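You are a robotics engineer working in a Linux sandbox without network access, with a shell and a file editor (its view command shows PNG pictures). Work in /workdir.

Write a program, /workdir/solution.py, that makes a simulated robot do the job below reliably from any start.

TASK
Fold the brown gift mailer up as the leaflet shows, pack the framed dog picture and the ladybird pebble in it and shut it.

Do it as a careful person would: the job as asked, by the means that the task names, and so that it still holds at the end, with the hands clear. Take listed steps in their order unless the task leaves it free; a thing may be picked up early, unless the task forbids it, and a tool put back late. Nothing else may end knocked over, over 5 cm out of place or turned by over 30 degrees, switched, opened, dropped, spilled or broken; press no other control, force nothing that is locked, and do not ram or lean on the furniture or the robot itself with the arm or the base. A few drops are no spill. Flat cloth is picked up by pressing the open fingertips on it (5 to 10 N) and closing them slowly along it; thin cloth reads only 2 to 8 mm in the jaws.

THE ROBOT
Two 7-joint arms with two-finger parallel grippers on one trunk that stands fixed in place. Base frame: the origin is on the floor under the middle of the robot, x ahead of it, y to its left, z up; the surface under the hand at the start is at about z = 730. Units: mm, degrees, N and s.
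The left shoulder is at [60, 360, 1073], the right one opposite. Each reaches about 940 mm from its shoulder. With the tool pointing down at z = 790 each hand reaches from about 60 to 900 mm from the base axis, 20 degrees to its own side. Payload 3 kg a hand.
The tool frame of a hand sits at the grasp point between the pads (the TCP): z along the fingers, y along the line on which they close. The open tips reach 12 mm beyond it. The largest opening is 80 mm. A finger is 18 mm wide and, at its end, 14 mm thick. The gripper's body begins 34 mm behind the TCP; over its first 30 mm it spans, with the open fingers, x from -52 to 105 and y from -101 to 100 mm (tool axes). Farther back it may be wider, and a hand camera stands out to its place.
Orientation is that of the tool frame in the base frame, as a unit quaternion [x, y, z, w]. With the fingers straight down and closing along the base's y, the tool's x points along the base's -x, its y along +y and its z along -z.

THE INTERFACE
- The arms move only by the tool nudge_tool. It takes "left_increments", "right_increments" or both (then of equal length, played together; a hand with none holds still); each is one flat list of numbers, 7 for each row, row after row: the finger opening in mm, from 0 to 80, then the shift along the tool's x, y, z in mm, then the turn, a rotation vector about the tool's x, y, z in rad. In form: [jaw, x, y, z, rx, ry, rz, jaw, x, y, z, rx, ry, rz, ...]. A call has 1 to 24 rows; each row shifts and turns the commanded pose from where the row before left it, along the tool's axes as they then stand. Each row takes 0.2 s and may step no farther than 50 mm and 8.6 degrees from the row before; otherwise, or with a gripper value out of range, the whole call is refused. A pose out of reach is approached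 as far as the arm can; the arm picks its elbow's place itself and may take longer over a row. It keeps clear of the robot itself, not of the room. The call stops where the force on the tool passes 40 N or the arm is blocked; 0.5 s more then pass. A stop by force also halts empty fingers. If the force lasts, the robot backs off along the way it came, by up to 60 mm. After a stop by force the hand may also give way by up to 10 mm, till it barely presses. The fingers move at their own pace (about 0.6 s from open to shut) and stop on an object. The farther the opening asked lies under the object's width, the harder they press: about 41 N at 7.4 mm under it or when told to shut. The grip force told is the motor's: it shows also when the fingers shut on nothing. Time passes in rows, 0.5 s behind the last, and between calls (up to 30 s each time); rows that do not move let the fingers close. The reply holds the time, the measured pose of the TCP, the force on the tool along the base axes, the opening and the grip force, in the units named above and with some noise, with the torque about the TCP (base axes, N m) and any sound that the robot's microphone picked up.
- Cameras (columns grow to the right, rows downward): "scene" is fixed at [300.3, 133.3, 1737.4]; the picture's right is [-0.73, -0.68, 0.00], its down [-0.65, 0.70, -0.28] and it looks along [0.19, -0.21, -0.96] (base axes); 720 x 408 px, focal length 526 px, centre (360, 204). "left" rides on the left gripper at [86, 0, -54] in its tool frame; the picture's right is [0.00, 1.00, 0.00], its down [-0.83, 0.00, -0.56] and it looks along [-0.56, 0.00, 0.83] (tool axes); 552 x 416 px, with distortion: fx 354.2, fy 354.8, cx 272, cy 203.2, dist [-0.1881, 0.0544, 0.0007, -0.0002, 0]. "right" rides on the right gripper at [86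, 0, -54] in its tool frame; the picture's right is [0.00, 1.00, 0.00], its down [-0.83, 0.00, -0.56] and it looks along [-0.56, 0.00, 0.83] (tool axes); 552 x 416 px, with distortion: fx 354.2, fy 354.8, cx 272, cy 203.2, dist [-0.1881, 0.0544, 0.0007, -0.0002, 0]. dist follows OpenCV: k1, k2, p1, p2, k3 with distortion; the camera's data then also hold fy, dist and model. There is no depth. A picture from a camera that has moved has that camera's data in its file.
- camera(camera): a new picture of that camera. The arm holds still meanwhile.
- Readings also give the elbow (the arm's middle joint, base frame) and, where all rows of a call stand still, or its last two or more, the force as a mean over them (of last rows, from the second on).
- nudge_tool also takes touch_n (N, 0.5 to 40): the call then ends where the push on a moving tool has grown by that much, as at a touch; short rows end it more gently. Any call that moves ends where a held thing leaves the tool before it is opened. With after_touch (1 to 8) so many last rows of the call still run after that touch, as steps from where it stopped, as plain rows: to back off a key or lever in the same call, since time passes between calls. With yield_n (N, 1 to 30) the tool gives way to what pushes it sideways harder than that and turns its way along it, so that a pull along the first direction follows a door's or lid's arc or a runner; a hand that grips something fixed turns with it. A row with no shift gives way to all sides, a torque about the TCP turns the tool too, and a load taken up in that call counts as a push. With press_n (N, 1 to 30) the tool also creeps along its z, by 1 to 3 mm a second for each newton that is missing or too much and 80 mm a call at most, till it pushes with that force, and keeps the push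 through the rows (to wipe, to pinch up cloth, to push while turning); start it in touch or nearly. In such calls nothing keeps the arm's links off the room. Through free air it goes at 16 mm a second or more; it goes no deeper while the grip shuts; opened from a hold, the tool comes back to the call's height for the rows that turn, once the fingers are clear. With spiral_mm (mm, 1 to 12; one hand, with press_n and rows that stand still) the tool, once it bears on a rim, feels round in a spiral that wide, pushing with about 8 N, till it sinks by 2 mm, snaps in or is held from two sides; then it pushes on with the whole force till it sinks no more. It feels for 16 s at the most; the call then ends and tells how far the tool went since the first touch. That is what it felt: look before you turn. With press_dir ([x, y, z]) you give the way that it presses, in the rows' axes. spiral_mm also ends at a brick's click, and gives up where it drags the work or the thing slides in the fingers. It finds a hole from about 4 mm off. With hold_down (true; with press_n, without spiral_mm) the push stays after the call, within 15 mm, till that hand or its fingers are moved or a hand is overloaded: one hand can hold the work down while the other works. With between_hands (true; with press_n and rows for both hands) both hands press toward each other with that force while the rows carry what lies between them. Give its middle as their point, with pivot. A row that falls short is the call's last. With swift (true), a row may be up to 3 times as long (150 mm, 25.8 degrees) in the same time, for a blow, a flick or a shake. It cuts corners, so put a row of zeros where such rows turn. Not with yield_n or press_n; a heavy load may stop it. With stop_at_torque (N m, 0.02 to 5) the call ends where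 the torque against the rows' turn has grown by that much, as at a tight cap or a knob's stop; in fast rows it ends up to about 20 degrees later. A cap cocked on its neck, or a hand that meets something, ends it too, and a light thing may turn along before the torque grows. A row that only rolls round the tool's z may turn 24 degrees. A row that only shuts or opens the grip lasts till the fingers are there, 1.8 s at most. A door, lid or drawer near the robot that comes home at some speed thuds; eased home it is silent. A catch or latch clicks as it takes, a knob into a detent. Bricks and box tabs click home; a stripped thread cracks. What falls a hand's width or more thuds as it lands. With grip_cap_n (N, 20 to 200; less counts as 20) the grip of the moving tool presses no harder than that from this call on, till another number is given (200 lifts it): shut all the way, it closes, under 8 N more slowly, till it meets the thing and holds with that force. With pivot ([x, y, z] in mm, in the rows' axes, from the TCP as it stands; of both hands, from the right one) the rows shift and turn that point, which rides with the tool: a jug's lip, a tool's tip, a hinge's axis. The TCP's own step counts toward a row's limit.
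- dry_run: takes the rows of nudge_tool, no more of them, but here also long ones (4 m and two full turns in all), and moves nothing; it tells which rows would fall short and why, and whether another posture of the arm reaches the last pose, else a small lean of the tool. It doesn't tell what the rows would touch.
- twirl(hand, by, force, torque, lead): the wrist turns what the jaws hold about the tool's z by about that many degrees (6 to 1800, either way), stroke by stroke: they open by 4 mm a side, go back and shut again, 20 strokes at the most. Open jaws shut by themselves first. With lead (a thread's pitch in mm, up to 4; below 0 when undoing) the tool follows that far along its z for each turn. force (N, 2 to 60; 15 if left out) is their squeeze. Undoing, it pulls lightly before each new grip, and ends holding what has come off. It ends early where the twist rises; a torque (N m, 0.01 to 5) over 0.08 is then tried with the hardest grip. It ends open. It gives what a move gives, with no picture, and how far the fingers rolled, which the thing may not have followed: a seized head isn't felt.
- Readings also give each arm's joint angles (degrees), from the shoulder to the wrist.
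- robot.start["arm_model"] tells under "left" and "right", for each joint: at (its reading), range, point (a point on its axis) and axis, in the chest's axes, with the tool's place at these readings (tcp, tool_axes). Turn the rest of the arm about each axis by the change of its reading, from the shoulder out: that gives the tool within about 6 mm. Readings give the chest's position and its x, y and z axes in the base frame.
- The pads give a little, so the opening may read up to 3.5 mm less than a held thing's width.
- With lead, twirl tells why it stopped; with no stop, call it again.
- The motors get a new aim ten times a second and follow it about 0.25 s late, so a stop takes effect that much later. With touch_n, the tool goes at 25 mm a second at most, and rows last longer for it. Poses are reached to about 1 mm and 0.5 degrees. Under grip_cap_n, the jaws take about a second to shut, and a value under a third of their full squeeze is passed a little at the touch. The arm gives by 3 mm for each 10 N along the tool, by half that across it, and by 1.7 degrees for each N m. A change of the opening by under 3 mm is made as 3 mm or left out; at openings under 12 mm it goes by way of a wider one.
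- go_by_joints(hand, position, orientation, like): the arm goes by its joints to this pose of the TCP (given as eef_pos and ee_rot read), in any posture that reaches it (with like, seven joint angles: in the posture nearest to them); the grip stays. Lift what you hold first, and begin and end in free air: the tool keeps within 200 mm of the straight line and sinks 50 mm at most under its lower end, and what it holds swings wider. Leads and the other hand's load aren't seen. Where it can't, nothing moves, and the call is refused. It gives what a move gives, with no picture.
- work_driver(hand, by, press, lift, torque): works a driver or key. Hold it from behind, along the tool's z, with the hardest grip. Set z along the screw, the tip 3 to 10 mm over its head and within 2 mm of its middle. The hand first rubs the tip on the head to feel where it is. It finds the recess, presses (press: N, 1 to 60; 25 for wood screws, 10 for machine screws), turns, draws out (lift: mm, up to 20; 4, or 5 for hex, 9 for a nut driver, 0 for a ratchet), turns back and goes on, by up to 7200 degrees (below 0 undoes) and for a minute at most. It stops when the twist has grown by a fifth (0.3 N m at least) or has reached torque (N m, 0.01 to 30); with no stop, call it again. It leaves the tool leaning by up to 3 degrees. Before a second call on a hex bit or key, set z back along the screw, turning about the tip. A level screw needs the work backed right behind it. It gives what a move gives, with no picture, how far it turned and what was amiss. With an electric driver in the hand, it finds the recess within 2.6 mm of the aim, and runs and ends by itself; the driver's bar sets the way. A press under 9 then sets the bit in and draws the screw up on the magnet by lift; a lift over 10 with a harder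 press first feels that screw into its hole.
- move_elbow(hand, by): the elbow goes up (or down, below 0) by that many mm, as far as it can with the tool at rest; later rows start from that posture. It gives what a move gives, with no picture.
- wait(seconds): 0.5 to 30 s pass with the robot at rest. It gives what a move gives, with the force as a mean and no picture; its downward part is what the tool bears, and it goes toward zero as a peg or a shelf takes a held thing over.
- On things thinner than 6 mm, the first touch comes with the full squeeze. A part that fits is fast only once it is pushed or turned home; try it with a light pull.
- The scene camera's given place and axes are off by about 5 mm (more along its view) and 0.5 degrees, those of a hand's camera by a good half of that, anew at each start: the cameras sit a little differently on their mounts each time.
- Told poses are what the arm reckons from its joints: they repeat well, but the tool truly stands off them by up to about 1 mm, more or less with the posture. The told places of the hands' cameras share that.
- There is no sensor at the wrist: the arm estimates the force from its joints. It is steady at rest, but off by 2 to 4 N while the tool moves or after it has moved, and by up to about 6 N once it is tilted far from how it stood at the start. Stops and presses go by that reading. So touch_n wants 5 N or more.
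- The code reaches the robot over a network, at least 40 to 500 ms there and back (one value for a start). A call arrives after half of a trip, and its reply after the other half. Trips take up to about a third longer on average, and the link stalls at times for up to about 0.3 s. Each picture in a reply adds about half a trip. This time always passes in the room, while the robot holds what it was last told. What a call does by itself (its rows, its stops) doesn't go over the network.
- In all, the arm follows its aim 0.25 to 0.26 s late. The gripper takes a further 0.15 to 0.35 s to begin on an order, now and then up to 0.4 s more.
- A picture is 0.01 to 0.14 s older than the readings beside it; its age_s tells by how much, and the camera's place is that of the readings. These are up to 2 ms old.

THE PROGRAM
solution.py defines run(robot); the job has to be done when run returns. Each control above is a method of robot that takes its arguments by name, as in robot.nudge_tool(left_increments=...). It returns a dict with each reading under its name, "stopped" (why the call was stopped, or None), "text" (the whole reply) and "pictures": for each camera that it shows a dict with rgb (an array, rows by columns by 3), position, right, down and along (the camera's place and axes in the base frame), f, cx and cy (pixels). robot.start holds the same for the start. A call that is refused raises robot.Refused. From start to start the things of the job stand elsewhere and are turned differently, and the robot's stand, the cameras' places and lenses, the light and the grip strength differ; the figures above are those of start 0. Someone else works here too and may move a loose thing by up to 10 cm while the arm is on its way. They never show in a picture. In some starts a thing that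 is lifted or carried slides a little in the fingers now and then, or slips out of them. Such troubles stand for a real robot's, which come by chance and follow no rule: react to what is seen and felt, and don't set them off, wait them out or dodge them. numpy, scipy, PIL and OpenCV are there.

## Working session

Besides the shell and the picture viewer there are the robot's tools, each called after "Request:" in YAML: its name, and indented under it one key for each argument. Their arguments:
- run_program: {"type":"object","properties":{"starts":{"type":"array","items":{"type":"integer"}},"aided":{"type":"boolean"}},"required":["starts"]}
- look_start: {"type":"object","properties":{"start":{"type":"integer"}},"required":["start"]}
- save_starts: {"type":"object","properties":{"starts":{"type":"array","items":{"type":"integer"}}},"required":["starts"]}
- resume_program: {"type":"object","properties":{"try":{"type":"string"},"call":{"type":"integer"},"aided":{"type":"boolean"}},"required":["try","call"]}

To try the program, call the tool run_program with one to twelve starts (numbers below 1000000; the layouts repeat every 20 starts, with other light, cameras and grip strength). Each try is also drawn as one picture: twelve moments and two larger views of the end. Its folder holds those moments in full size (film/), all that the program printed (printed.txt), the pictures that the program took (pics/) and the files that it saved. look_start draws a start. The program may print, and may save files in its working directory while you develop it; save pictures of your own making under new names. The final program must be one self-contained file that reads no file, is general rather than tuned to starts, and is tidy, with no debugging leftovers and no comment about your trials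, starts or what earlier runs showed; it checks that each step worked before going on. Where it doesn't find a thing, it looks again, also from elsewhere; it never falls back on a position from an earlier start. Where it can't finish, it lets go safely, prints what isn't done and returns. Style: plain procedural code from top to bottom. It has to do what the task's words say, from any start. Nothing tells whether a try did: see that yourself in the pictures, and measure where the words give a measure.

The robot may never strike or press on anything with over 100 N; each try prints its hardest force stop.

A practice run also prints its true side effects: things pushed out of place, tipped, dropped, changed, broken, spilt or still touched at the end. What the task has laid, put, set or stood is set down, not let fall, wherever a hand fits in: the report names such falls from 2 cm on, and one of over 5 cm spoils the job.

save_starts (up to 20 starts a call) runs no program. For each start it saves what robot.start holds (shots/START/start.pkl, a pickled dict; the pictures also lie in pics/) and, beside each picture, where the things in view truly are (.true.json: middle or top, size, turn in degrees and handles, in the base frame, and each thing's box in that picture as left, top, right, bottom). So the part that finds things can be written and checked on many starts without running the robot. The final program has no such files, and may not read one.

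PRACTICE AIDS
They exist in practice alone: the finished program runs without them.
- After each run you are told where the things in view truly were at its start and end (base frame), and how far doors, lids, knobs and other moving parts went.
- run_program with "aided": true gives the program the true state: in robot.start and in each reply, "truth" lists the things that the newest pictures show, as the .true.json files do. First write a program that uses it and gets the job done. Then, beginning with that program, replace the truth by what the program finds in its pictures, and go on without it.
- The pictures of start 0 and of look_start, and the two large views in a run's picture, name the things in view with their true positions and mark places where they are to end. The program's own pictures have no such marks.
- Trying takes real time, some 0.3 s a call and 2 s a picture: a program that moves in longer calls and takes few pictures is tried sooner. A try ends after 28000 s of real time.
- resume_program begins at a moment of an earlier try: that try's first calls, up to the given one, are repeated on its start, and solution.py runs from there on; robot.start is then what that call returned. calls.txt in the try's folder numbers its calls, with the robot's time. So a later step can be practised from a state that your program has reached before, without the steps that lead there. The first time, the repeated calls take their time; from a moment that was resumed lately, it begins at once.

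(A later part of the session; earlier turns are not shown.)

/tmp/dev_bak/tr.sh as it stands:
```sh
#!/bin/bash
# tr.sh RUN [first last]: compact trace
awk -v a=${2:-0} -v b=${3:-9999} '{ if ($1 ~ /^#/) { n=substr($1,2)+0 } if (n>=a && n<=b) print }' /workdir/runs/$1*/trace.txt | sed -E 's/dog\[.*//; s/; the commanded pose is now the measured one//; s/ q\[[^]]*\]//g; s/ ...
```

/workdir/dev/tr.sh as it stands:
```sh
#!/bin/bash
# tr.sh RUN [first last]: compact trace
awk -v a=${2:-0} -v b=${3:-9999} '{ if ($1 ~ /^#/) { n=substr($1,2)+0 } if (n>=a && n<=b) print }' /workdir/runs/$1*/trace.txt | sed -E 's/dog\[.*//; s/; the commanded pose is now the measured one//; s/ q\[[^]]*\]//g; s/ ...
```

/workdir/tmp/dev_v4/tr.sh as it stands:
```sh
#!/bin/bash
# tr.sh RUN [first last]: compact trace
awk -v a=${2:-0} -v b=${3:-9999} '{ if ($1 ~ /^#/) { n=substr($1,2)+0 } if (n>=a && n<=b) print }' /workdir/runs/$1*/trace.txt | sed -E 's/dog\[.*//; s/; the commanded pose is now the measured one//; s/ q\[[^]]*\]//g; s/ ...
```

```bash
cd /workdir/dev; DROP='s/[LR](frontear|backear|wing)=[-0-9.]+ //g; s/ t0 / /; s/setup:[0-9]+>//; s/\(the readings.*stop\)//' W=230 ./tr.sh 076
```

```text
#1 t450 check_fold:610>locate:589>retire:554  |l tip[-225. -8.2 320.3] F[ 2 -1 0] o79.8 g0  || T[438.   1. 732.] y-90.0 back=85.3 front=88.1 Louter=43.6 lid=6.4 
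#2 cam left check_fold:610>locate:593 T[438.   1. 732.] y-90.0 back=85.3 front=88.1 Louter=43.6 lid=6.4 
   fit 0.72 [437.8   0.5 -90. ] front=88 back=85 lid=7 Louter=45 
   fit 0.61 [437.2  -1.6 -89.9] front=89 back=83 lid=9 Louter=30 
#3 t453 go_by roll_side:1074>ready:216  |l tip[-274.2 -13.8 143.2] F[-1 -1 -1] o79.8 g0  || T[438.   1. 732.] y-90.0 back=85.0 front=88.1 lid=6.4 
#4 t455 roll_side:1075  |l tip[-273.3 -13.2 42.2] F[ 0 -1 -1] o79.8 g0  || T[438.   1. 732.] y-90.0 back=84.8 front=88.1 lid=6.4 
#5 t461 roll_side:1077  |l tip[-85.6 -14.9 76.2] F[0 0 1] o80.0 g1  || T[438.   1. 731.] y-90.0 front=88.1 Linner=13.1 Louter=90.2 Ltop=62.8 lid=6.4 
#6 t466 roll_side:1077  |l tip[-69.1 -2. 21.3] F[2 0 0] o32.3 g0  || T[438.   1. 731.] y-90.0 back=86.1 front=88.1 Linner=51.1 Louter=90.3 Ltop=98.8 
#7 t468 lock_side:1083  |l tip[-71.4 -1.8 21.3] F[0 0 1] o24.6 g2 STOP row 1 (left hand): the held thing left the tool || T[438.   0. 731.] y-90.0 back=86.2 front=88.3 Linner=59.7 Louter=90.4 Ltop=98.8 
#8 t475 lock_side:1083  |r tip[ 52.2 -52. 40.2] F[ 3 -1 2] o2.9 g20 |l tip[-78.8 -1.1 25.7] F[-2 1 1] o13.9 g10  || T[439.   2. 734.] y-90.0 t1 back=85.9 front=88.0 Linner=99.6 Louter=89.4 Ltop=73.3 
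#9 t477 lock_side:1083  |r tip[ 52.5 -52.1 40.7] F[ 3 -2 1] o2.9 g20 |l tip[-80.2 -0.5 26.9] F[-4 0 -2] o10.1 g3  || T[439.   2. 735.] y-90.0 t2 back=85.9 front=88.6 Linner=100.9 Louter=89.6 Ltop=78.5 
#10 t482 lock_side:1086  |l tip[-80.1 -0.5 15.4] F[-3 -3 13] o9.6 g4  heard: click || T[438.   0. 732.] y-90.0 back=87.8 front=88.2 Linner=90.2 Louter=89.6 Ltop=90.3 
#11 t485 lock_side:1090  |l tip[-189.5 -10.2 149.7] F[-1 -1 0] o79.5 g0  || T[438.   1. 732.] y-90.0 back=88.2 front=88.3 Linner=89.6 lid=4.1 
lock True
#12 cam scene setup:1451 T[438.   1. 732.] y-90.0 back=88.2 front=88.3 Linner=89.6 lid=4.1 
#13 cam scene  T[438.   1. 732.] y-90.0 back=88.2 front=88.3 Linner=89.6 lid=4.1 
```

```bash
cd /workdir/runs; cat > /workdir/tmp/cl.py <<'E'
import glob,sys
d=glob.glob('/workdir/runs/%s*'%sys.argv[1])[0]; a,b=map(int,sys.argv[2:4])
calls=[l.split() for l in open(f'{d}/calls.txt')]
cams=[c for c in calls if c[3]=='camera']
files=sorted(f for f in glob.glob(f'{d}/pics/*.png') if '000_' not in f)
m={c[0]:f.split('/')[-1][:-4] for c,f in zip(cams,files)}
t=0; out=[]
for c in calls:
    dt=float(c[1])-t; t=float(c[1])
    if a<=int(c[0])<=b: out.append(m.get(c[0]) and '['+m[c[0]]+']' or f'{c[0]}{c[3][0]}{dt:.1f}')
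print(d[-12:],' '.join(out))
E
python3 /workdir/tmp/cl.py 067_start207 215 275;python3 /workdir/tmp/cl.py 067_start203 28 60; python3 /workdir/tmp/cl.py 067_start215 18 50; python3 /workdir/tmp/cl.py 067_start203 335 385; python3 /workdir/tmp/cl.py 068_start205 28 48
cd ../dev; for d in ../runs/065_*; do grep -hE 'hold_rim|hold_front.*bear' $d/trace.txt | grep -v 'cam\|retire\|ready' | sed -E 's/ q\[.*//; s/ nudge / /;s/>push:[0-9]+//; s/^#[0-9]+ t[0-9]+ //; s/tip//' | awk '/bear/{b=b" ;"$0} /hold_rim/{n++; if(n%2==0) r=r" ;"$0} END{print b; print r}' | sed -E 's/[a-z_]+:[0-9]+>?//g; s/ +/ /g'; done
```

```text
067_start207 215n1.3 [253_right] [254_left] 218n2.8 219n0.8 [258_left] 221n3.0 222n0.8 223n5.2 224g1.9 225n1.3 [264_right] [265_left] 228n2.3 229g1.4 230n1.2 231n0.8 [270_left] 233n3.3 234n1.4 235n0.8 [275_left] 237g2.3 238n1.8 239n1.6 240n1.3 241n2.1 242n1.2 243n3.4 244w3.6 245n2.6 246n1.9 247n5.4 248n1.9 249g3.1 250n0.7 [291_left] 252g2.6 253n2.3 254n5.9 255n5.8 256n6.5 257n2.0 258n4.8 259n4.8 260n3.3 261n4.4 262g1.4 263g3.2 264n1.3 [306_right] [307_left] 267n2.2 268g1.4 269n1.2 270n0.8 [313_right] 272n3.3 273n1.1 274n0.8 [317_right]
067_start203 [035_left] 29g2.3 30n0.8 31n0.8 [040_right] [041_left] 34n5.7 35n1.0 36n1.2 37n0.7 [047_right] 39n2.9 40n1.6 41n2.0 42n3.6 43n3.8 44n0.9 45n3.1 46n1.4 47n2.4 48n1.4 49g1.9 50g3.5 51n1.3 [066_right] [067_left] 54n6.0 55n1.0 56n1.2 57n1.5 [073_right] 59n2.2 60n1.6
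067_start215 18n0.9 19n1.0 [025_right] [026_left] 22n5.8 23n0.8 24n1.3 25n0.8 [032_right] 27n3.2 28n1.6 29n2.1 30n3.6 31n3.8 32n1.0 33n3.2 34n1.5 35n2.4 36n1.5 37g2.2 38g3.4 39n1.4 [051_right] [052_left] 42n6.0 43n0.9 44n1.2 45n1.0 [058_right] 47n2.5 48n1.7 49n2.1 50n3.6
067_start203 335n3.2 336w4.5 337n5.8 338n2.8 339g3.1 340g3.1 341n1.3 [390_right] [391_left] 344n1.1 [393_right] [394_left] 347g3.6 348n1.8 349n0.7 [399_right] 351n2.5 352g3.2 353n1.4 354n4.4 355n2.6 356n2.6 357n1.3 358n2.4 359n1.4 360g3.0 361g4.0 362n1.3 [412_right] [413_left] 365g3.5 366n1.8 367n0.8 [418_right] 369n2.5 370g3.1 371n1.4 372n4.4 373n2.9 374w3.5 375n3.4 376n2.8 377g3.0 378g2.9 379n1.5 [430_right] [431_left] 382n1.2 [433_right] [434_left] 385g3.7
068_start205 [036_left] 29g2.9 30n1.0 31n1.0 [041_right] [042_left] 34n6.2 35n1.4 36n1.0 [047_right] 38n3.6 39n2.0 40n2.2 41n3.9 42n4.1 43n1.5 [057_scene] 45n3.6 46n1.7 47n2.6 48n1.6

 ; |l [-23.5 -52.1 60.5] F[-5 2 16] o69.7 g0 ; |l [-23.3 -52.4 60.4] F[-6 1 19] o69.8 g0 ; |r [ 23.6 -51.9 60.1] F[ 1 -2 22] o70.0 g0

 ; |l [-23.8 -51.4 60.4] F[-7 -3 19] o69.6 g0 ; |l [-23.4 -51.6 60.2] F[-1 -2 16] o69.3 g0 ; |r [ 23.6 -51.6 60.2] F[ 6 -1 22] o69.8 g0

 ; |l [-23.7 -52.2 60.1] F[-5 0 20] o70.0 g1 ; |l [-23.4 -51.3 59.9] F[-7 -1 21] o69.8 g1 ; |r [ 23.4 -51.9 60.2] F[ 6 -1 19] o69.5 g0

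 ; |l [-23.6 -51.8 59.3] F[-4 -2 18] o70.2 g0 ; |l [-23.7 -51.5 59.2] F[-4 -3 21] o69.8 g0 ; |r [ 23.6 -52.1 59.5] F[ 6 -2 18] o69.4 g0

 ; |l [-23.7 -51.9 60.9] F[-5 -1 21] o69.3 g0 ; |l [-23.4 -51.5 60.7] F[-3 -3 21] o69.6 g0 ; |r [ 22.9 -51.4 60.6] F[ 6 0 21] o70.0 g0

 ; |l [-24. -51.9 60.1] F[-6 1 20] o69.9 g0 ; |l [-23. -52.3 60.2] F[-3 0 20] o69.6 g0 ; |r [ 24. -52.1 60.3] F[ 7 0 19] o69.9 g0

 ; |l [-24.1 -51.6 60.4] F[-4 -1 19] o69.9 g0 ; |l [-23.2 -52.3 60.3] F[-2 -1 19] o69.7 g0 ; |r [ 23.3 -51.9 60.2] F[ 4 -3 16] o70.2 g1



 ; |l [-23.8 -51.9 60.1] F[-6 -3 21] o69.5 g0 ; |l [-23.3 -51.5 60.1] F[-4 -2 18] o69.7 g0 ; |r [ 23.5 -52.1 59.9] F[ 3 1 16] o69.5 g0

 ; |l [-23.8 -52.3 60.5] F[-6 2 21] o69.5 g0 ; |l [-23.4 -51.9 60.6] F[-4 1 20] o69.5 g0 ; |r [ 23.5 -52.5 60.1] F[ 3 -3 21] o69.9 g0
```

```bash
cd /workdir/dev; wc -l *.py; cat a_lib.py
```

```text
  234 a_lib.py
  303 b_see.py
  182 c_look.py
  210 d_fold.py
  183 e_side.py
  210 f_pack.py
  123 fake.py
   14 fam.py
   22 ff.py
   19 fs.py
   54 g_run.py
  112 kin.py
   46 model.py
   37 opt.py
   30 r1.py
    7 st.py
   16 t1.py
   19 vis.py
   46 vt.py
    8 x1.py
    4 xrun.py
   60 z_dev.py
 1939 total
import re

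import cv2
import numpy as np
from scipy.optimize import least_squares, minimize
from scipy.spatial.transform import Rotation

TABLE = 730.0
HAND = {1: 'right', -1: 'left'}
U, V, W = np.eye(3)
S = {}

# Joint angles from which each kind of step stays clear of the joints' ends and of the other arm.
POSTURE = {
    'side': (20, 0, 10, 155, 0, 25, 30),
    'wall': (0, 0, 38, 155, -12, 20, -40),
    'level': (25, 15, -32, 140, 82, 83, 25),
    'behind': (0, 20, 10, 130, 0, 80, -150),
    'look': (20, -14, -8, 135, -2, 50, -74),
    'top': (25, 10, 5, 150, 0, 20, -55),
    'tuck': (0, 45, 12, 100, 60, 80, -80),
}

# Width between the jaws, grip's offset from the middle, place across the box and the fingertips' height there.
THINGS = {
    'picture': dict(width=56, offset=12, u=19.5, w=18.5),
    'pebble': dict(width=40, offset=0, u=-27.5, w=21),
}


class Trouble(Exception):
    """A step did not go as it should."""


def require(condition, complaint):
    if not condition:
        raise Trouble(complaint)


# ---------------------------------------------------------------- geometry

def unit(v):
    v = np.asarray(v, float)
    return v / np.linalg.norm(v)


def turn(axis, deg):
    return cv2.Rodrigues(unit(axis) * np.radians(deg))[0]


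def wrap(deg, period=360):
    return (deg + period / 2) % period - period / 2


def mix(a, b, deg):
    """The direction that lies deg degrees from a toward b."""
    return np.cos(np.radians(deg)) * a + np.sin(np.radians(deg)) * b


def axes(z, x):
    """Tool axes with the fingers along z and the camera toward x."""
    z = unit(z)
    x = unit(x - z * np.dot(x, z))
    return np.column_stack([x, np.cross(z, x), z])


def down(toward=U, deg=0):
    """Finger direction of a hand whose wrist leans deg degrees toward a side."""
    return -mix(W, toward, deg)


def set_box(x, y, yaw):
    S['box'] = np.array([x, y, yaw], float)


def box_frame(box=None):
    x, y, yaw = S['box'] if box is None else box
    return np.array([x, y, TABLE]), turn(W, yaw)


def to_box(p):
    origin, frame = box_frame()
    return frame.T @ (p - origin)


def tip(point, z, x, jaw, pace=45, spot=(0, 0), box=None):
    """Waypoint (place, axes, opening, mm a row) that puts a spot of the fingertips' end plane at a point of the box frame."""
    origin, frame = box_frame(box)
    R = frame @ axes(z, x)
    return origin + frame @ np.asarray(point, float) - R @ [spot[0], spot[1], 12], R, jaw, pace


def against(point, normal, z, x, jaw, pace, finger):
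    """Waypoint at which the finger on the side `finger` touches a face with this outward normal."""
    R = axes(z, x)
    lean_x, lean_y = np.clip(-4 * (normal @ R[:, :2]), -1, 1)
    middle = np.sign(finger @ R[:, 1]) * (jaw / 2 + 7)
    return tip(point, z, x, jaw, pace, (8 * lean_x, middle + 7 * lean_y))


def above(waypoint, by, pace=45):
    """A waypoint shifted along the box's axes."""
    return waypoint[0] + box_frame()[1] @ np.asarray(by, float), waypoint[1], waypoint[2], pace


def sweep(hinge, flat, up, radius, angles, z, x, jaw, finger, pace=23):
    """Waypoints that push a flap round its hinge, from the direction flat toward up."""
    normals = [mix(flat, up, a - 90) for a in angles]
    return [against(hinge + radius * mix(flat, up, a) + 1.5 * n, n, z, x, jaw, pace, finger) for a, n in zip(angles, normals)]


# ---------------------------------------------------------------- moving

def take(reply):
    S['reply'] = reply
    return reply


def pose(s):
    reply = S['reply']
    return np.array(reply[HAND[s] + '_eef_pos'], float), Rotation.from_quat(reply[HAND[s] + '_ee_rot']).as_matrix()


def tip_place(s):
    p, R = pose(s)
    return to_box(p + 12 * R[:, 2])


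def lag(s):
    """How far a hand stands off its aim, along the box's axes."""
    return box_frame()[1].T @ (pose(s)[0] - S['aim'][s][0])


def load(s):
    """The force on a hand, along the box's axes."""
    return box_frame()[1].T @ S['reply'][HAND[s] + '_ft_force']


def opening(s):
    return S['reply'][HAND[s] + '_opening']


def rest(s):
    """Take the measured pose of a hand as its aim."""
    S['aim'][s] = pose(s) + (S['aim'][s][2],)


def shifted(s, by=(0, 0, 0), pace=45, jaw=None):
    """Waypoint at the hand's present aim, shifted along the box's axes."""
    p, R, now = S['aim'][s]
    return p + box_frame()[1] @ np.asarray(by, float), R, now if jaw is None else jaw, pace


def cut(s, way):
    """Cut a list of waypoints into one pose for each row."""
    p, R, _ = S['aim'][s]
    poses = []
    for p1, R1, jaw, pace in way:
        spin = Rotation.from_matrix(R.T @ R1).as_rotvec()
        n = max(np.linalg.norm(p1 - p) / pace, np.degrees(np.linalg.norm(spin)) / np.clip(pace, 3, 8.3))
        n = max(1, int(np.ceil(n - 1e-6)))
        poses += [(p + (p1 - p) * i / n, R @ Rotation.from_rotvec(spin * i / n).as_matrix(), jaw) for i in range(1, n + 1)]
        p, R = p1, R1
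    return poses


def rows(s, poses):
    p, R, _ = S['aim'][s]
    flat = []
    for p1, R1, jaw in poses:
        flat += [jaw, *(R.T @ (p1 - p)), *Rotation.from_matrix(R.T @ R1).as_rotvec()]
        p, R = p1, R1
    return [float(value) for value in flat]


def go(ways, carrying=False, **options):
    """Play the waypoints of one hand or both; a stop or a missed end is trouble."""
    plan = {s: cut(s, way) for s, way in ways.items()}
    n = max(len(poses) for poses in plan.values())
    plan = {s: (poses + poses[-1:] * n)[:n] for s, poses in plan.items()}
    for first in range(0, n, 24):
        part = {s: poses[first:first + 24] for s, poses in plan.items()}
        reply = take(S['robot'].nudge_tool(**{HAND[s] + '_increments': rows(s, part[s]) for s in part}, **options))
        S['heard'] += reply['text']
        S['aim'].update({s: part[s][-1] for s in part})
        stop = reply['stopped']
        if stop or ('press_n' not in options and any(np.linalg.norm(lag(s)) > 16 for s in part)):
            aims = dict(S['aim'])
            for s in HAND:
                rest(s)
            if carrying or 'left the tool' not in str(stop):
                raise Trouble(stop or 'a hand fell short')
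            row = re.search(r'row (\d+)', stop)
            done = min(first + (int(row.group(1)) if row else 24), n) - 1
            return go({s: [p + (45,) for p in (plan[s][done:] if s in plan else [aims[s]])] for s in HAND}, **options)


def feel(s, way):
    """Move a hand until it, or what it holds, touches something."""
    try:
        go({s: way}, carrying=True, touch_n=9)
    except Trouble as trouble:
        if 'as much as was asked' not in str(trouble):
            raise


def bear_down(s, force, **options):
    """Let a hand that is in touch press down with about this force; the arm gives 0.3 mm a newton."""
    go({s: [shifted(s, 0.3 * (load(s)[2] - force) * W, 2)]}, **options)


def ready(s, waypoint, posture):
    """Go by the joints to a waypoint in free air, so that the arm starts a step from a known posture."""
    p, R = waypoint[:2]
    try:
        take(S['robot'].go_by_joints(hand=HAND[s], position=p.tolist(), orientation=Rotation.from_matrix(R).as_quat().tolist(),
                                     like=list(POSTURE[posture])))
    except S['robot'].Refused:
        return go({s: [waypoint]})
    rest(s)
    require(not S['reply']['stopped'], S['reply']['stopped'])


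def pause(seconds):
    take(S['robot'].wait(seconds=seconds))


def begin(robot):
    S.update(robot=robot, reply=robot.start, heard='', folds=dict.fromkeys(PANELS, 0.0), locked=set(), things={}, lifted={},
             mount={name: np.zeros(6) for name in HAND.values()})
    set_box(470, 0, -90)
    S['aim'] = {s: pose(s) + (float(np.clip(opening(s), 0, 80)),) for s in HAND}
```

```bash
cd /workdir/dev; cat d_fold.py e_side.py
```

```text
# ---------------------------------------------------------------- the front and back walls

def land(point, z, x, jaw):
    """Waypoints that bring both fingertips down onto flat card."""
    R = axes(z, x)
    low = (8 * np.sign(-R[2, 0]) if abs(R[2, 0]) > 0.05 else 0, 0)
    return [tip(point + w * W, z, x, jaw, pace, low) for w, pace in ((90, 45), (12, 25), (6, 6), (0, 2))]


def front_hand():
    """The hand that is best placed for the front wall, and the end of that wall which lies toward it."""
    skew = wrap(S['box'][2] + 90)
    s = int(np.sign(skew)) if abs(skew) > 25 else 1 if S['box'][1] > 0 else -1
    return s, s if abs(skew) < 90 else -s


def on_base(s, end):
    """Waypoints onto the base, the wrist leaning away from the front wall and toward its own side."""
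    u, v, _ = V + box_frame()[1].T @ (1.0, -0.9 * s, 0)
    lean = unit([u * (u * end > 0), v, 0])
    return land((end * 42, 24, 0), down(lean, 35), -lean, 70)


def lift_front(s, end):
    """Push against the edge of the flat front wall and raise it by the finger's friction."""
    def finger(reach, w, pace, lean=-2):
        return against((end * 50, -51.5 - reach, w), -V, down(-V, lean), end * U, 60, pace, V)

    go({s: [finger(29, 60, 45), finger(29, 14, 20)]})
    rest(s)
    go({s: [finger(29, 6, 4), finger(29, 0, 1.5)]})
    floor = lag(s)[2] - 3
    require(-2.6 < floor < 3, 'the front wall is not felt under the finger')
    go({s: [finger(29, floor + 8, 5), finger(67, floor + 8, 14), finger(67, floor + 3, 3),
            finger(65, floor + 0.7, 1.5), finger(59, floor + 0.2, 1.5)]})
    way = []
    for a in (0, 0, 0, 0, 1, 3, 7, 12, *range(18, 61, 6)):
        w = 59 * np.sin(np.radians(a))
        lean, depth = np.interp(w, [15, 40], [-2, 12]), np.interp(a, [35, 60], [0, 10])
        reach = 59 * np.cos(np.radians(a)) - np.interp(a, [0, 24], [0, 2]) - depth * np.sin(np.radians(lean))
        way.append(finger(reach, floor - 0.3 + w - depth, 23, lean))
    go({s: way}, press_n=12, press_dir=(S['aim'][s][1].T @ box_frame()[1] @ V).tolist())
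    rest(s)


def fold_front():
    """Crease the front wall well past upright while the other hand holds the base down."""
    locate(scans={'front': range(0, 91, 6)})
    start = S['folds']['front']
    if start > 58:
        return
    s, end = front_hand()
    hold = on_base(-s, -end)
    go({-s: [above(hold[0], 60 * W)] + hold})
    bear_down(-s, 26)
    confirm(s)
    go({s: [against((end * 50, -95, 110), -V, -W, end * U, 60, 45, V)]})
    hinge, z = np.array([end * 50, -51.5, 1.5]), down(-V, 12)
    if start < 20:
        lift_front(s, end)
    else:
        way = sweep(hinge, -V, W, 53, np.linspace(start - 8, 80, 6), z, end * U, 60, V)
        go({s: [above(way[0], (0, -25, 60)), above(way[0], -25 * V, 20)] + way})
    go({s: sweep(hinge, -V, W, 48, (90, 100, 110, 120, 128, 134), z, end * U, 60, V)})
    pause(12)
    go({s: [shifted(s, (0, -20, 25), 12), shifted(s, (0, -45, 50), 20), shifted(s, (end * 50, -45, 130))]})
    retire(s)
    go({-s: [shifted(-s, 15 * W, 6), hold[0]]})
    check_fold('front', 75, 58)


def pinch(end, jaw=0, pace=45, up=0, lean=0, back=0):
    """Waypoint with the jaws astride the upright front wall, which is raised by up and leans forward."""
    z = down(-V, lean)
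    return tip(end * 40 * U + (back - 51.5) * V + (1.5 + up) * W - 22.5 * z, z, end * U, jaw, pace)


def on_wall(end, shut, pace=45, up=0):
    """Waypoint with the jaws astride the wall by which the mailer is moved: a locked side, or else the front."""
    if S['locked']:
        return tip((end * 80, -22, 40 + up), -W, -V, 0 if shut else 40, pace)
    return pinch(end, 0 if shut else 60, pace, up, 8, -5 * (up > 10))


def holds_card(s):
    return 1.2 < opening(s) < 11


def grab_wall(s, end):
    go({s: [on_wall(end, False, 45, 130), on_wall(end, False, 30, 50)]})
    confirm(-s)
    rest(s)
    go({s: [on_wall(end, False, 15, 11), on_wall(end, False, 15), on_wall(end, True)]})
    go({s: [shifted(s)]})
    require(holds_card(s), 'the wall is not between the fingers')


def work_place():
    """Where the mailer is in easy reach of both hands; the flat blank stays near the edge, clear of what stands at the back."""
    x = max(440, S['edge'] + 80)
    return np.array([x if S['folds']['back'] > 50 else min(x, S['edge'] + 150), 0, -90])


def place_mailer(aside=0, slack=1):
    """Draw the mailer to the work place, or this far to the left of it."""
    for _ in range(5):
        start = S['box'].copy()
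        change = work_place() + aside * V - start
        change[2] = wrap(change[2])
        if np.abs(change[:2]).max() < 10 * slack and abs(change[2]) < 3 * slack:
            return
        strokes = np.ceil(abs(change[2]) / 75)
        change[2] /= max(strokes, 1)
        s, end = front_hand()
        if S['locked']:
            s = end = 1 if 'right outer' in S['locked'] and start[1] < 0 else -1
        grab_wall(s, end)
        way = []
        for part in np.linspace(0, 1, 9):
            set_box(*start + part * change)
            way.append(on_wall(end, True, 12, 1))
        go({s: way + [on_wall(end, True)] + [on_wall(end, False)] * 4 + [on_wall(end, False, 20, 50), on_wall(end, False, 45, 130)]})
        locate(scans={} if S['locked'] else {'front': range(60, 91, 5)})
    raise Trouble('the mailer does not stay at the work place')


def on_tuck(s, crease, a, jaw=0, pace=50, aside=0):
    """Waypoint with the jaws astride the side of the tuck flap, the lid rising at a degrees from the back crease."""
    along = mix(V, W, min(a, 105))
    z = -mix(s * U, along, 30)
    ahead = mix(V, W, min(a, 105) + 90) * (jaw / 2 if a > 105 else 0)
    return tip(crease + 180 * mix(V, W, a) + ahead + s * 52 * U + (12 - aside) * z, z, -along, jaw, pace)


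def behind_lid(s, a, radius, pace=20):
    """Waypoint with the shut fingers behind the lid, this far from the back crease."""
    return sweep(s * 35 * U + 51.5 * V + 1.5 * W, V, W, radius, [a], down(V, np.interp(a, [100, 135], [0, 15])), -V, 0, U, pace)[0]


def hold_side(s):
    """Hold the mailer down by a flat side panel; returns the waypoints that leave it."""
    hold = land((s * 180, 0, 0), -W, s * U, 60)
    ready(s, above(hold[0], 20 * W), 'top')
    go({s: hold})
    bear_down(s, 22)
    return [shifted(s, 15 * W, 6), hold[0]]


def raise_back(s=-1):
    """Lift the blank so that the hand s can take the tuck flap, and raise the back wall with the lid as a lever."""
    locate(scans={'back': range(0, 91, 6)})
    if S['folds']['back'] > 66:
        return
    place_mailer()
    front, back = -51.5 * V + 1.5 * W, 51.5 * V + 1.5 * W
    tilts = np.linspace(-19, 22, 16)
    grips = np.linspace((0, 211 - max(0, S['box'][0] - 410), 146), (0, 211, 107.5), 16)
    creases = [grip - 180 * mix(V, W, t) for grip, t in zip(grips, tilts)]
    edges = [crease - 103 * mix(V, W, t) - front for crease, t in zip(creases, tilts)]
    carry = [pinch(-s, 0, 50, edge[2], lean, edge[1]) for edge, lean in zip(edges, np.linspace(25, 12, 16))]
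    grab_wall(-s, -s)
    ready(s, above(on_tuck(s, creases[0], tilts[0], 80, 45, 90), 50 * W), 'tuck')
    go({s: [on_tuck(s, creases[0], tilts[0], 80, 45, 70)]})
    S['lifted'][-s] = pose(-s)[0][2]
    go({-s: [carry[0][:3] + (15,)]}, carrying=True)
    pause(1)
    go({s: [on_tuck(s, creases[0], tilts[0], 80, 15), on_tuck(s, creases[0], tilts[0])]})
    go({s: [shifted(s)]})
    require(holds_card(s) and holds_card(-s), 'the blank is not held by its front wall and its tuck flap')
    go({-s: carry[1:] + [pinch(-s, 60, lean=12)], s: [on_tuck(s, crease, t) for crease, t in zip(creases[1:], tilts[1:])]})
    S['lifted'].clear()

    z = down(-V, 10)
    tilts = np.linspace(22, 0, 10)
    hold = [tip(front - s * 45 * U + 46 * mix(V, W, t) + 1.5 * W, z, -V, 70, 50, (8, 0)) for t in tilts]
    creases = [front + 103 * mix(V, W, t) for t in tilts]
    go({-s: [pinch(-s, 60, 20, 80, 12), tip((-s * 45, -9, 100), z, -V, 70), tip((-s * 45, -9, 30), z, -V, 70, 15)]})
    go({-s: hold, s: [on_tuck(s, crease, np.degrees(np.arcsin((107.5 - crease[2]) / 180))) for crease in creases]})
    bear_down(-s, 22)
    go({s: [on_tuck(s, back, a) for a in (*range(40, 76, 5), *range(70, 39, -5))]})
    require(holds_card(s), 'the tuck flap has left the fingers')

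    go({-s: [shifted(-s, (0, -10, 110), 25)]})
    leave = hold_side(-s)
    go({s: [on_tuck(s, back, a, 0 if a <= 105 else 30) for a in range(45, 141, 5)]})
    pause(5)
    go({s: [on_tuck(s, back, a, 30) for a in range(135, 74, -5)] + [on_tuck(s, back, 75, 80)]})
    go({s: [on_tuck(s, back, 75, 80, 20, 130)]})
    go({-s: leave})
    check_fold('back', 77, 66)


def crease_back(s=-1):
    """Press the back wall far over, so that it stays upright and its ears lie low."""
    locate()
    place_mailer()
    leave = hold_side(-s)
    confirm(s)
    path = [(a, 180) for a in np.linspace(S['folds']['back'] - 15, 122, 10)] + [(130, 165), (138, 130), (144, 100), (146, 68)]
    way = [behind_lid(s, a, radius) for a, radius in path]
    ready(s, above(way[0], (s * 140, 10, 70)), 'side')
    go({s: [above(way[0], (0, 10, 70))[:2] + (0, 45), above(way[0], (0, 10, 10), 25)]})
    rest(s)
    go({s: way})
    pause(8)
    go({s: way[:1:-1] + [above(way[2], (0, 15, 70)), above(way[2], (s * 160, 15, 80))[:2] + (80, 45)]})
    go({-s: leave})
    check_fold('back', 86, 81)


# ---------------------------------------------------------------- the ears and the side walls

def on_front(s, jaw=0):
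    """Waypoint with the jaws astride the front wall near its end, the hand leaning out of the other's way."""
    up = mix(-V, W, 88.5)
    return tip(s * 54 * U - 51.5 * V + 1.5 * W + 39 * up, -mix(up, s * U, 22), s * U, jaw)


def over_front(s):
    return tip((s * 90, -62, 125), down(-V, 5), s * U, 44)


def hold_front(s):
    """Hold the mailer down by its front wall, and see with the other hand where that has left it."""
    go({s: [over_front(s)]})
    ready(s, over_front(s), 'wall')
    go({s: [above(on_front(s, 44), (0, -10, 45), 25)]})
    confirm(-s)
    rest(s)
    go({s: [above(on_front(s, 44), (0, -8, 0), 15), on_front(s, 44), on_front(s)]})
    bear_down(s, 15, grip_cap_n=20)
    require(holds_card(s), 'the front wall is not between the fingers')
    S['folds']['front'] = 88.5
    locate([-s])


def drop_front(s):
    go({s: [shifted(s, 4 * W, 3)] + [shifted(s, 4 * W, jaw=44)] * 4 + [above(on_front(s, 44), (0, -10, 45), 20), over_front(s),
                                                                      tip((s * 230, -30, 150), -W, s * U, 44)]})


def round_ear(s, end, fold, wall, height, z, x, jaw, finger):
    """Waypoint at which a finger pushes an ear of the front (end -1) or back (end 1) wall round its crease."""
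    up, inward = mix(end * V, W, wall), mix(end * V, W, wall + 90)
    return sweep(s * 80 * U + end * 51.5 * V + 1.5 * W + height * up, s * U, inward, 37, [fold], z, x, jaw, finger, 14)[0]


def fold_front_ear(s):
    start = min(S['folds'][HAND[s] + ' front ear'] - 20, -40)
    way = [round_ear(s, -1, fold, 88.5, 24, -W, -V, 80, -s * U) for fold in np.linspace(start, 160, 11)]
    ready(s, above(way[0], 100 * W), 'side')
    go({s: [above(way[0], 30 * W)]})
    rest(s)
    go({s: way})
    pause(3)
    go({s: [shifted(s, (0, 18, 8), 10), shifted(s, (0, 18, 70), 25), shifted(s, (s * 80, 0, 110))]})


def fold_back_ear(s):
    """The hand first reaches in low, under the lid's wing, and then finishes the fold from above."""
    wall, start = np.clip(S['folds']['back'], 74, 82), min(S['folds'][HAND[s] + ' back ear'] - 26, -38)
    way = [round_ear(s, 1, fold, wall + 8 * np.cos(np.radians(fold)), 19, down(s * U, 50), mix(W, -V, np.interp(fold, [-10, 40], [8, 0])),
                     np.interp(fold, [0, 60], [70, 14]), V) for fold in np.linspace(start, 96, 12)]
    go({s: [above(way[0], (s * 70, -30, 70)), above(way[0], (s * 45, 0, 5), 30)]})
    rest(s)
    go({s: way})
    pause(3)
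    go({s: [shifted(s, (s * 80, 0, 10), 20), shifted(s, (s * 110, -10, 70))]})
    way = [round_ear(s, 1, fold, 80 + 13 * np.cos(np.radians(fold)), 30, down(-V, np.interp(fold, [110, 160], [25, 14])), -V, 80, -s * U)
           for fold in range(40, 161, 12)]
    go({s: [tip((s * 220, 10, 80), -W, -V, 80), above(way[0], (s * 30, 0, 5), 30)]})
    rest(s)
    go({s: way})
    pause(3)
    go({s: [shifted(s, (0, -22, 12), 10), shifted(s, (0, -35, 70), 25), tip((s * 190, -10, 150), -W, -V, 80)]})


def fold_ears(s):
    ears = [HAND[s] + ' front ear', HAND[s] + ' back ear']
    locate()
    place_mailer()
    hold_front(-s)
    fold_front_ear(s)
    fold_back_ear(s)
    drop_front(-s)
    S['folds'].update(dict.fromkeys(ears, 92.0), front=80.0)
    views = locate(scans={'back': range(55, 91, 5), 'front': range(65, 91, 5)})
    for ear in ears:
        trace_fold(views, ear, range(-45, 31, 5))
    require(min(S['folds'][ear] for ear in ears) > 65, 'an ear on the %s still stands out' % HAND[s])


def under_side(s, a, pace=23):
    """Waypoint with the outer finger's pad under the end of the side panel, raised by a degrees."""
    z = down(s * U, np.interp(a, [50, 85], [33, 5]))
    return sweep(s * 83 * U - 14 * V + 1.5 * W, s * U, W, 113, [a], z, -V, np.interp(a, [25, 55], [80, 20]), s * U, pace)[0]


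def behind_side(s, a):
    """Waypoint with the inner finger's back against the end of the side panel, raised by a degrees."""
    z = down(s * U, np.interp(a, [45, 85], [20, 0]))
    return against(s * 83 * U - 14 * V + 1.5 * W + 125.5 * mix(s * U, W, a) + 11 * z, s * U, z, -V, 80, 23, -s * U)


def over_side(s, fold, jaw):
    """Waypoint with the inner finger on the inner wall, which is folded over the upright outer wall."""
    crease = s * 83 * U + np.interp(fold, [90, 120], [-14, -1]) * V + 60.5 * W + 7 * mix(W, -s * U, fold / 2)
    radius = 42 + 6 * np.clip(4 * np.cos(np.radians(fold)), -1, 1)
    return sweep(crease, W, -s * U, radius, [fold], -W, -V, jaw, -s * U, 8)[0]


def astride_side(s, jaw, w, pace=4, aside=0):
    """Waypoint with the jaws astride the side wall, the outer finger at its outer face."""
    return tip((s * (85.1 - jaw / 2) + aside, -1, w), -W, -V, jaw, pace)


def raise_side(s, lift):
    """While the other hand lifts the mailer, slip a finger under the side panel, and crease that upward."""
    first, held = under_side(s, 6), S['aim'][-s]
    ready(s, above(first, (s * 25, 0, 110)), 'side')
    S['lifted'][-s] = pose(-s)[0][2]
    go({-s: [above(held, (lift + 4) * W, 12)], s: [above(first, (s * 25, 0, 70)), above(first, (s * 25, 0, 10), 25)]}, carrying=True)
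    rest(s)
    go({s: [above(first, (s * 12, 0, 0), 6), under_side(s, 6, 6)]}, carrying=True)
    go({-s: [above(held, 20 * W, 12)]}, carrying=True)
    feel(-s, [above(held, -2 * W, 3)])
    S['lifted'].clear()
    bear_down(-s, 15)
    require(holds_card(-s), 'the front wall has left the fingers')
    go({s: [under_side(s, a) for a in range(10, 89, 6)]})
    pause(3)
    go({s: [under_side(s, a) for a in range(80, 31, -8)] + [above(under_side(s, 32), (s * 30, 0, -5), 15)]})
    go({s: [shifted(s, (s * 20, 0, 110), jaw=80)]})


def right_back(s):
    """Push the back wall upright again by the top of the lid."""
    way = sweep(s * 45 * U + 51.5 * V + 1.5 * W, V, W, 174, range(54, 95, 5), -W, -V, 0, U)
    go({s: [shifted(s, (0, 0, 240 - tip_place(s)[2])), tip((s * 90, 170, 240), -W, -V, 0), above(way[0], (0, 15, 20))] + way
        + [way[-1], way[-4], above(way[-5], (0, 10, 70), 25), tip((s * 240, 20, 240), -W, -V, 80)]})
    S['folds']['back'] = 87.0


def roll_side(s):
    """Stand the outer wall up and roll the inner wall over the ears; one that is creased already is taken between the fingers."""
    if S['folds'][HAND[s] + ' inner'] < 35:
        way = [behind_side(s, a) for a in range(34, 91, 8)] + [over_side(s, fold, 80) for fold in range(10, 121, 10)]
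        way += [over_side(s, 120, jaw) for jaw in (70, 60, 50, 42, 42)]
        start = above(way[0], s * 40 * U, 25)
    else:
        way = [astride_side(s, jaw, w) for jaw, w in ((80, 53), (70, 53), (60, 53), (50, 53), (42, 53), (42, 47), (42, 47))]
        start = astride_side(s, 80, 44, 15, s * 48)
    ready(s, above(start, 100 * W), 'side')
    go({s: [start]})
    rest(s)
    go({s: way + [astride_side(s, jaw, w) for jaw, w in ((39, 35), (36, 25), (32, 21), (32, 21))]})


def lock_side(s):
    """Squeeze the inner wall to the outer one, evenly from both sides, and press its tab into the slot; tells whether it clicked."""
    S['heard'], aside = '', 0
    go({s: [astride_side(s, jaw, w, 0.5) for jaw, w in ((26, 22), (20, 23.5), (16, 25), (12.5, 26.5), (9.4, 28))]})
    for jaw in (9.4, 9.2, 9.7, 9.0, 9.4, 8.6, 9.4):
        aside += 0.22 * load(s)[0]
        go({s: [astride_side(s, 13, 19.5, 2, aside)] * 2 + [astride_side(s, jaw, 19.5, 4, aside)] * 5
            + [astride_side(s, jaw, 10, 1.5, aside)] * 4})
        if 'click' in S['heard']:
            break
    go({s: [astride_side(s, 9.4, 19.5, 3, aside)] + [tip((s * 80, -1, 20), -W, -V, 40)] * 2
        + [tip((s * 84, -12, 90), -W, -V, 40, 15), tip((s * 190, -10, 150), -W, -V, 80)]})
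    return 'click' in S['heard']


def fold_side(s):
    outer, top, inner = (HAND[s] + part for part in (' outer', ' top', ' inner'))
    first = not S['locked']
    locate(scans=dict.fromkeys([outer, top, inner] if S['folds'][outer] > 20 else [outer], range(0, 73, 6)))
    place_mailer()
    hold_front(-s)
    if S['folds'][outer] < 36:
        raise_side(s, 60 if first else 40)
        if first:
            right_back(s)
        check_fold(outer, 46, 36, [s], range(0, 91, 6))
    roll_side(s)
    S['folds'].update({outer: 52.0, top: 45.0, inner: 65.0})
    require(lock_side(s), 'the tab of the %s side did not click into its slot' % HAND[s])
    walls = dict.fromkeys([outer, top, inner, HAND[s] + ' front ear', HAND[s] + ' back ear', 'front', 'back'], 89.5)
    S['folds'].update(walls)
    S['locked'].update(walls)
    drop_front(-s)
```

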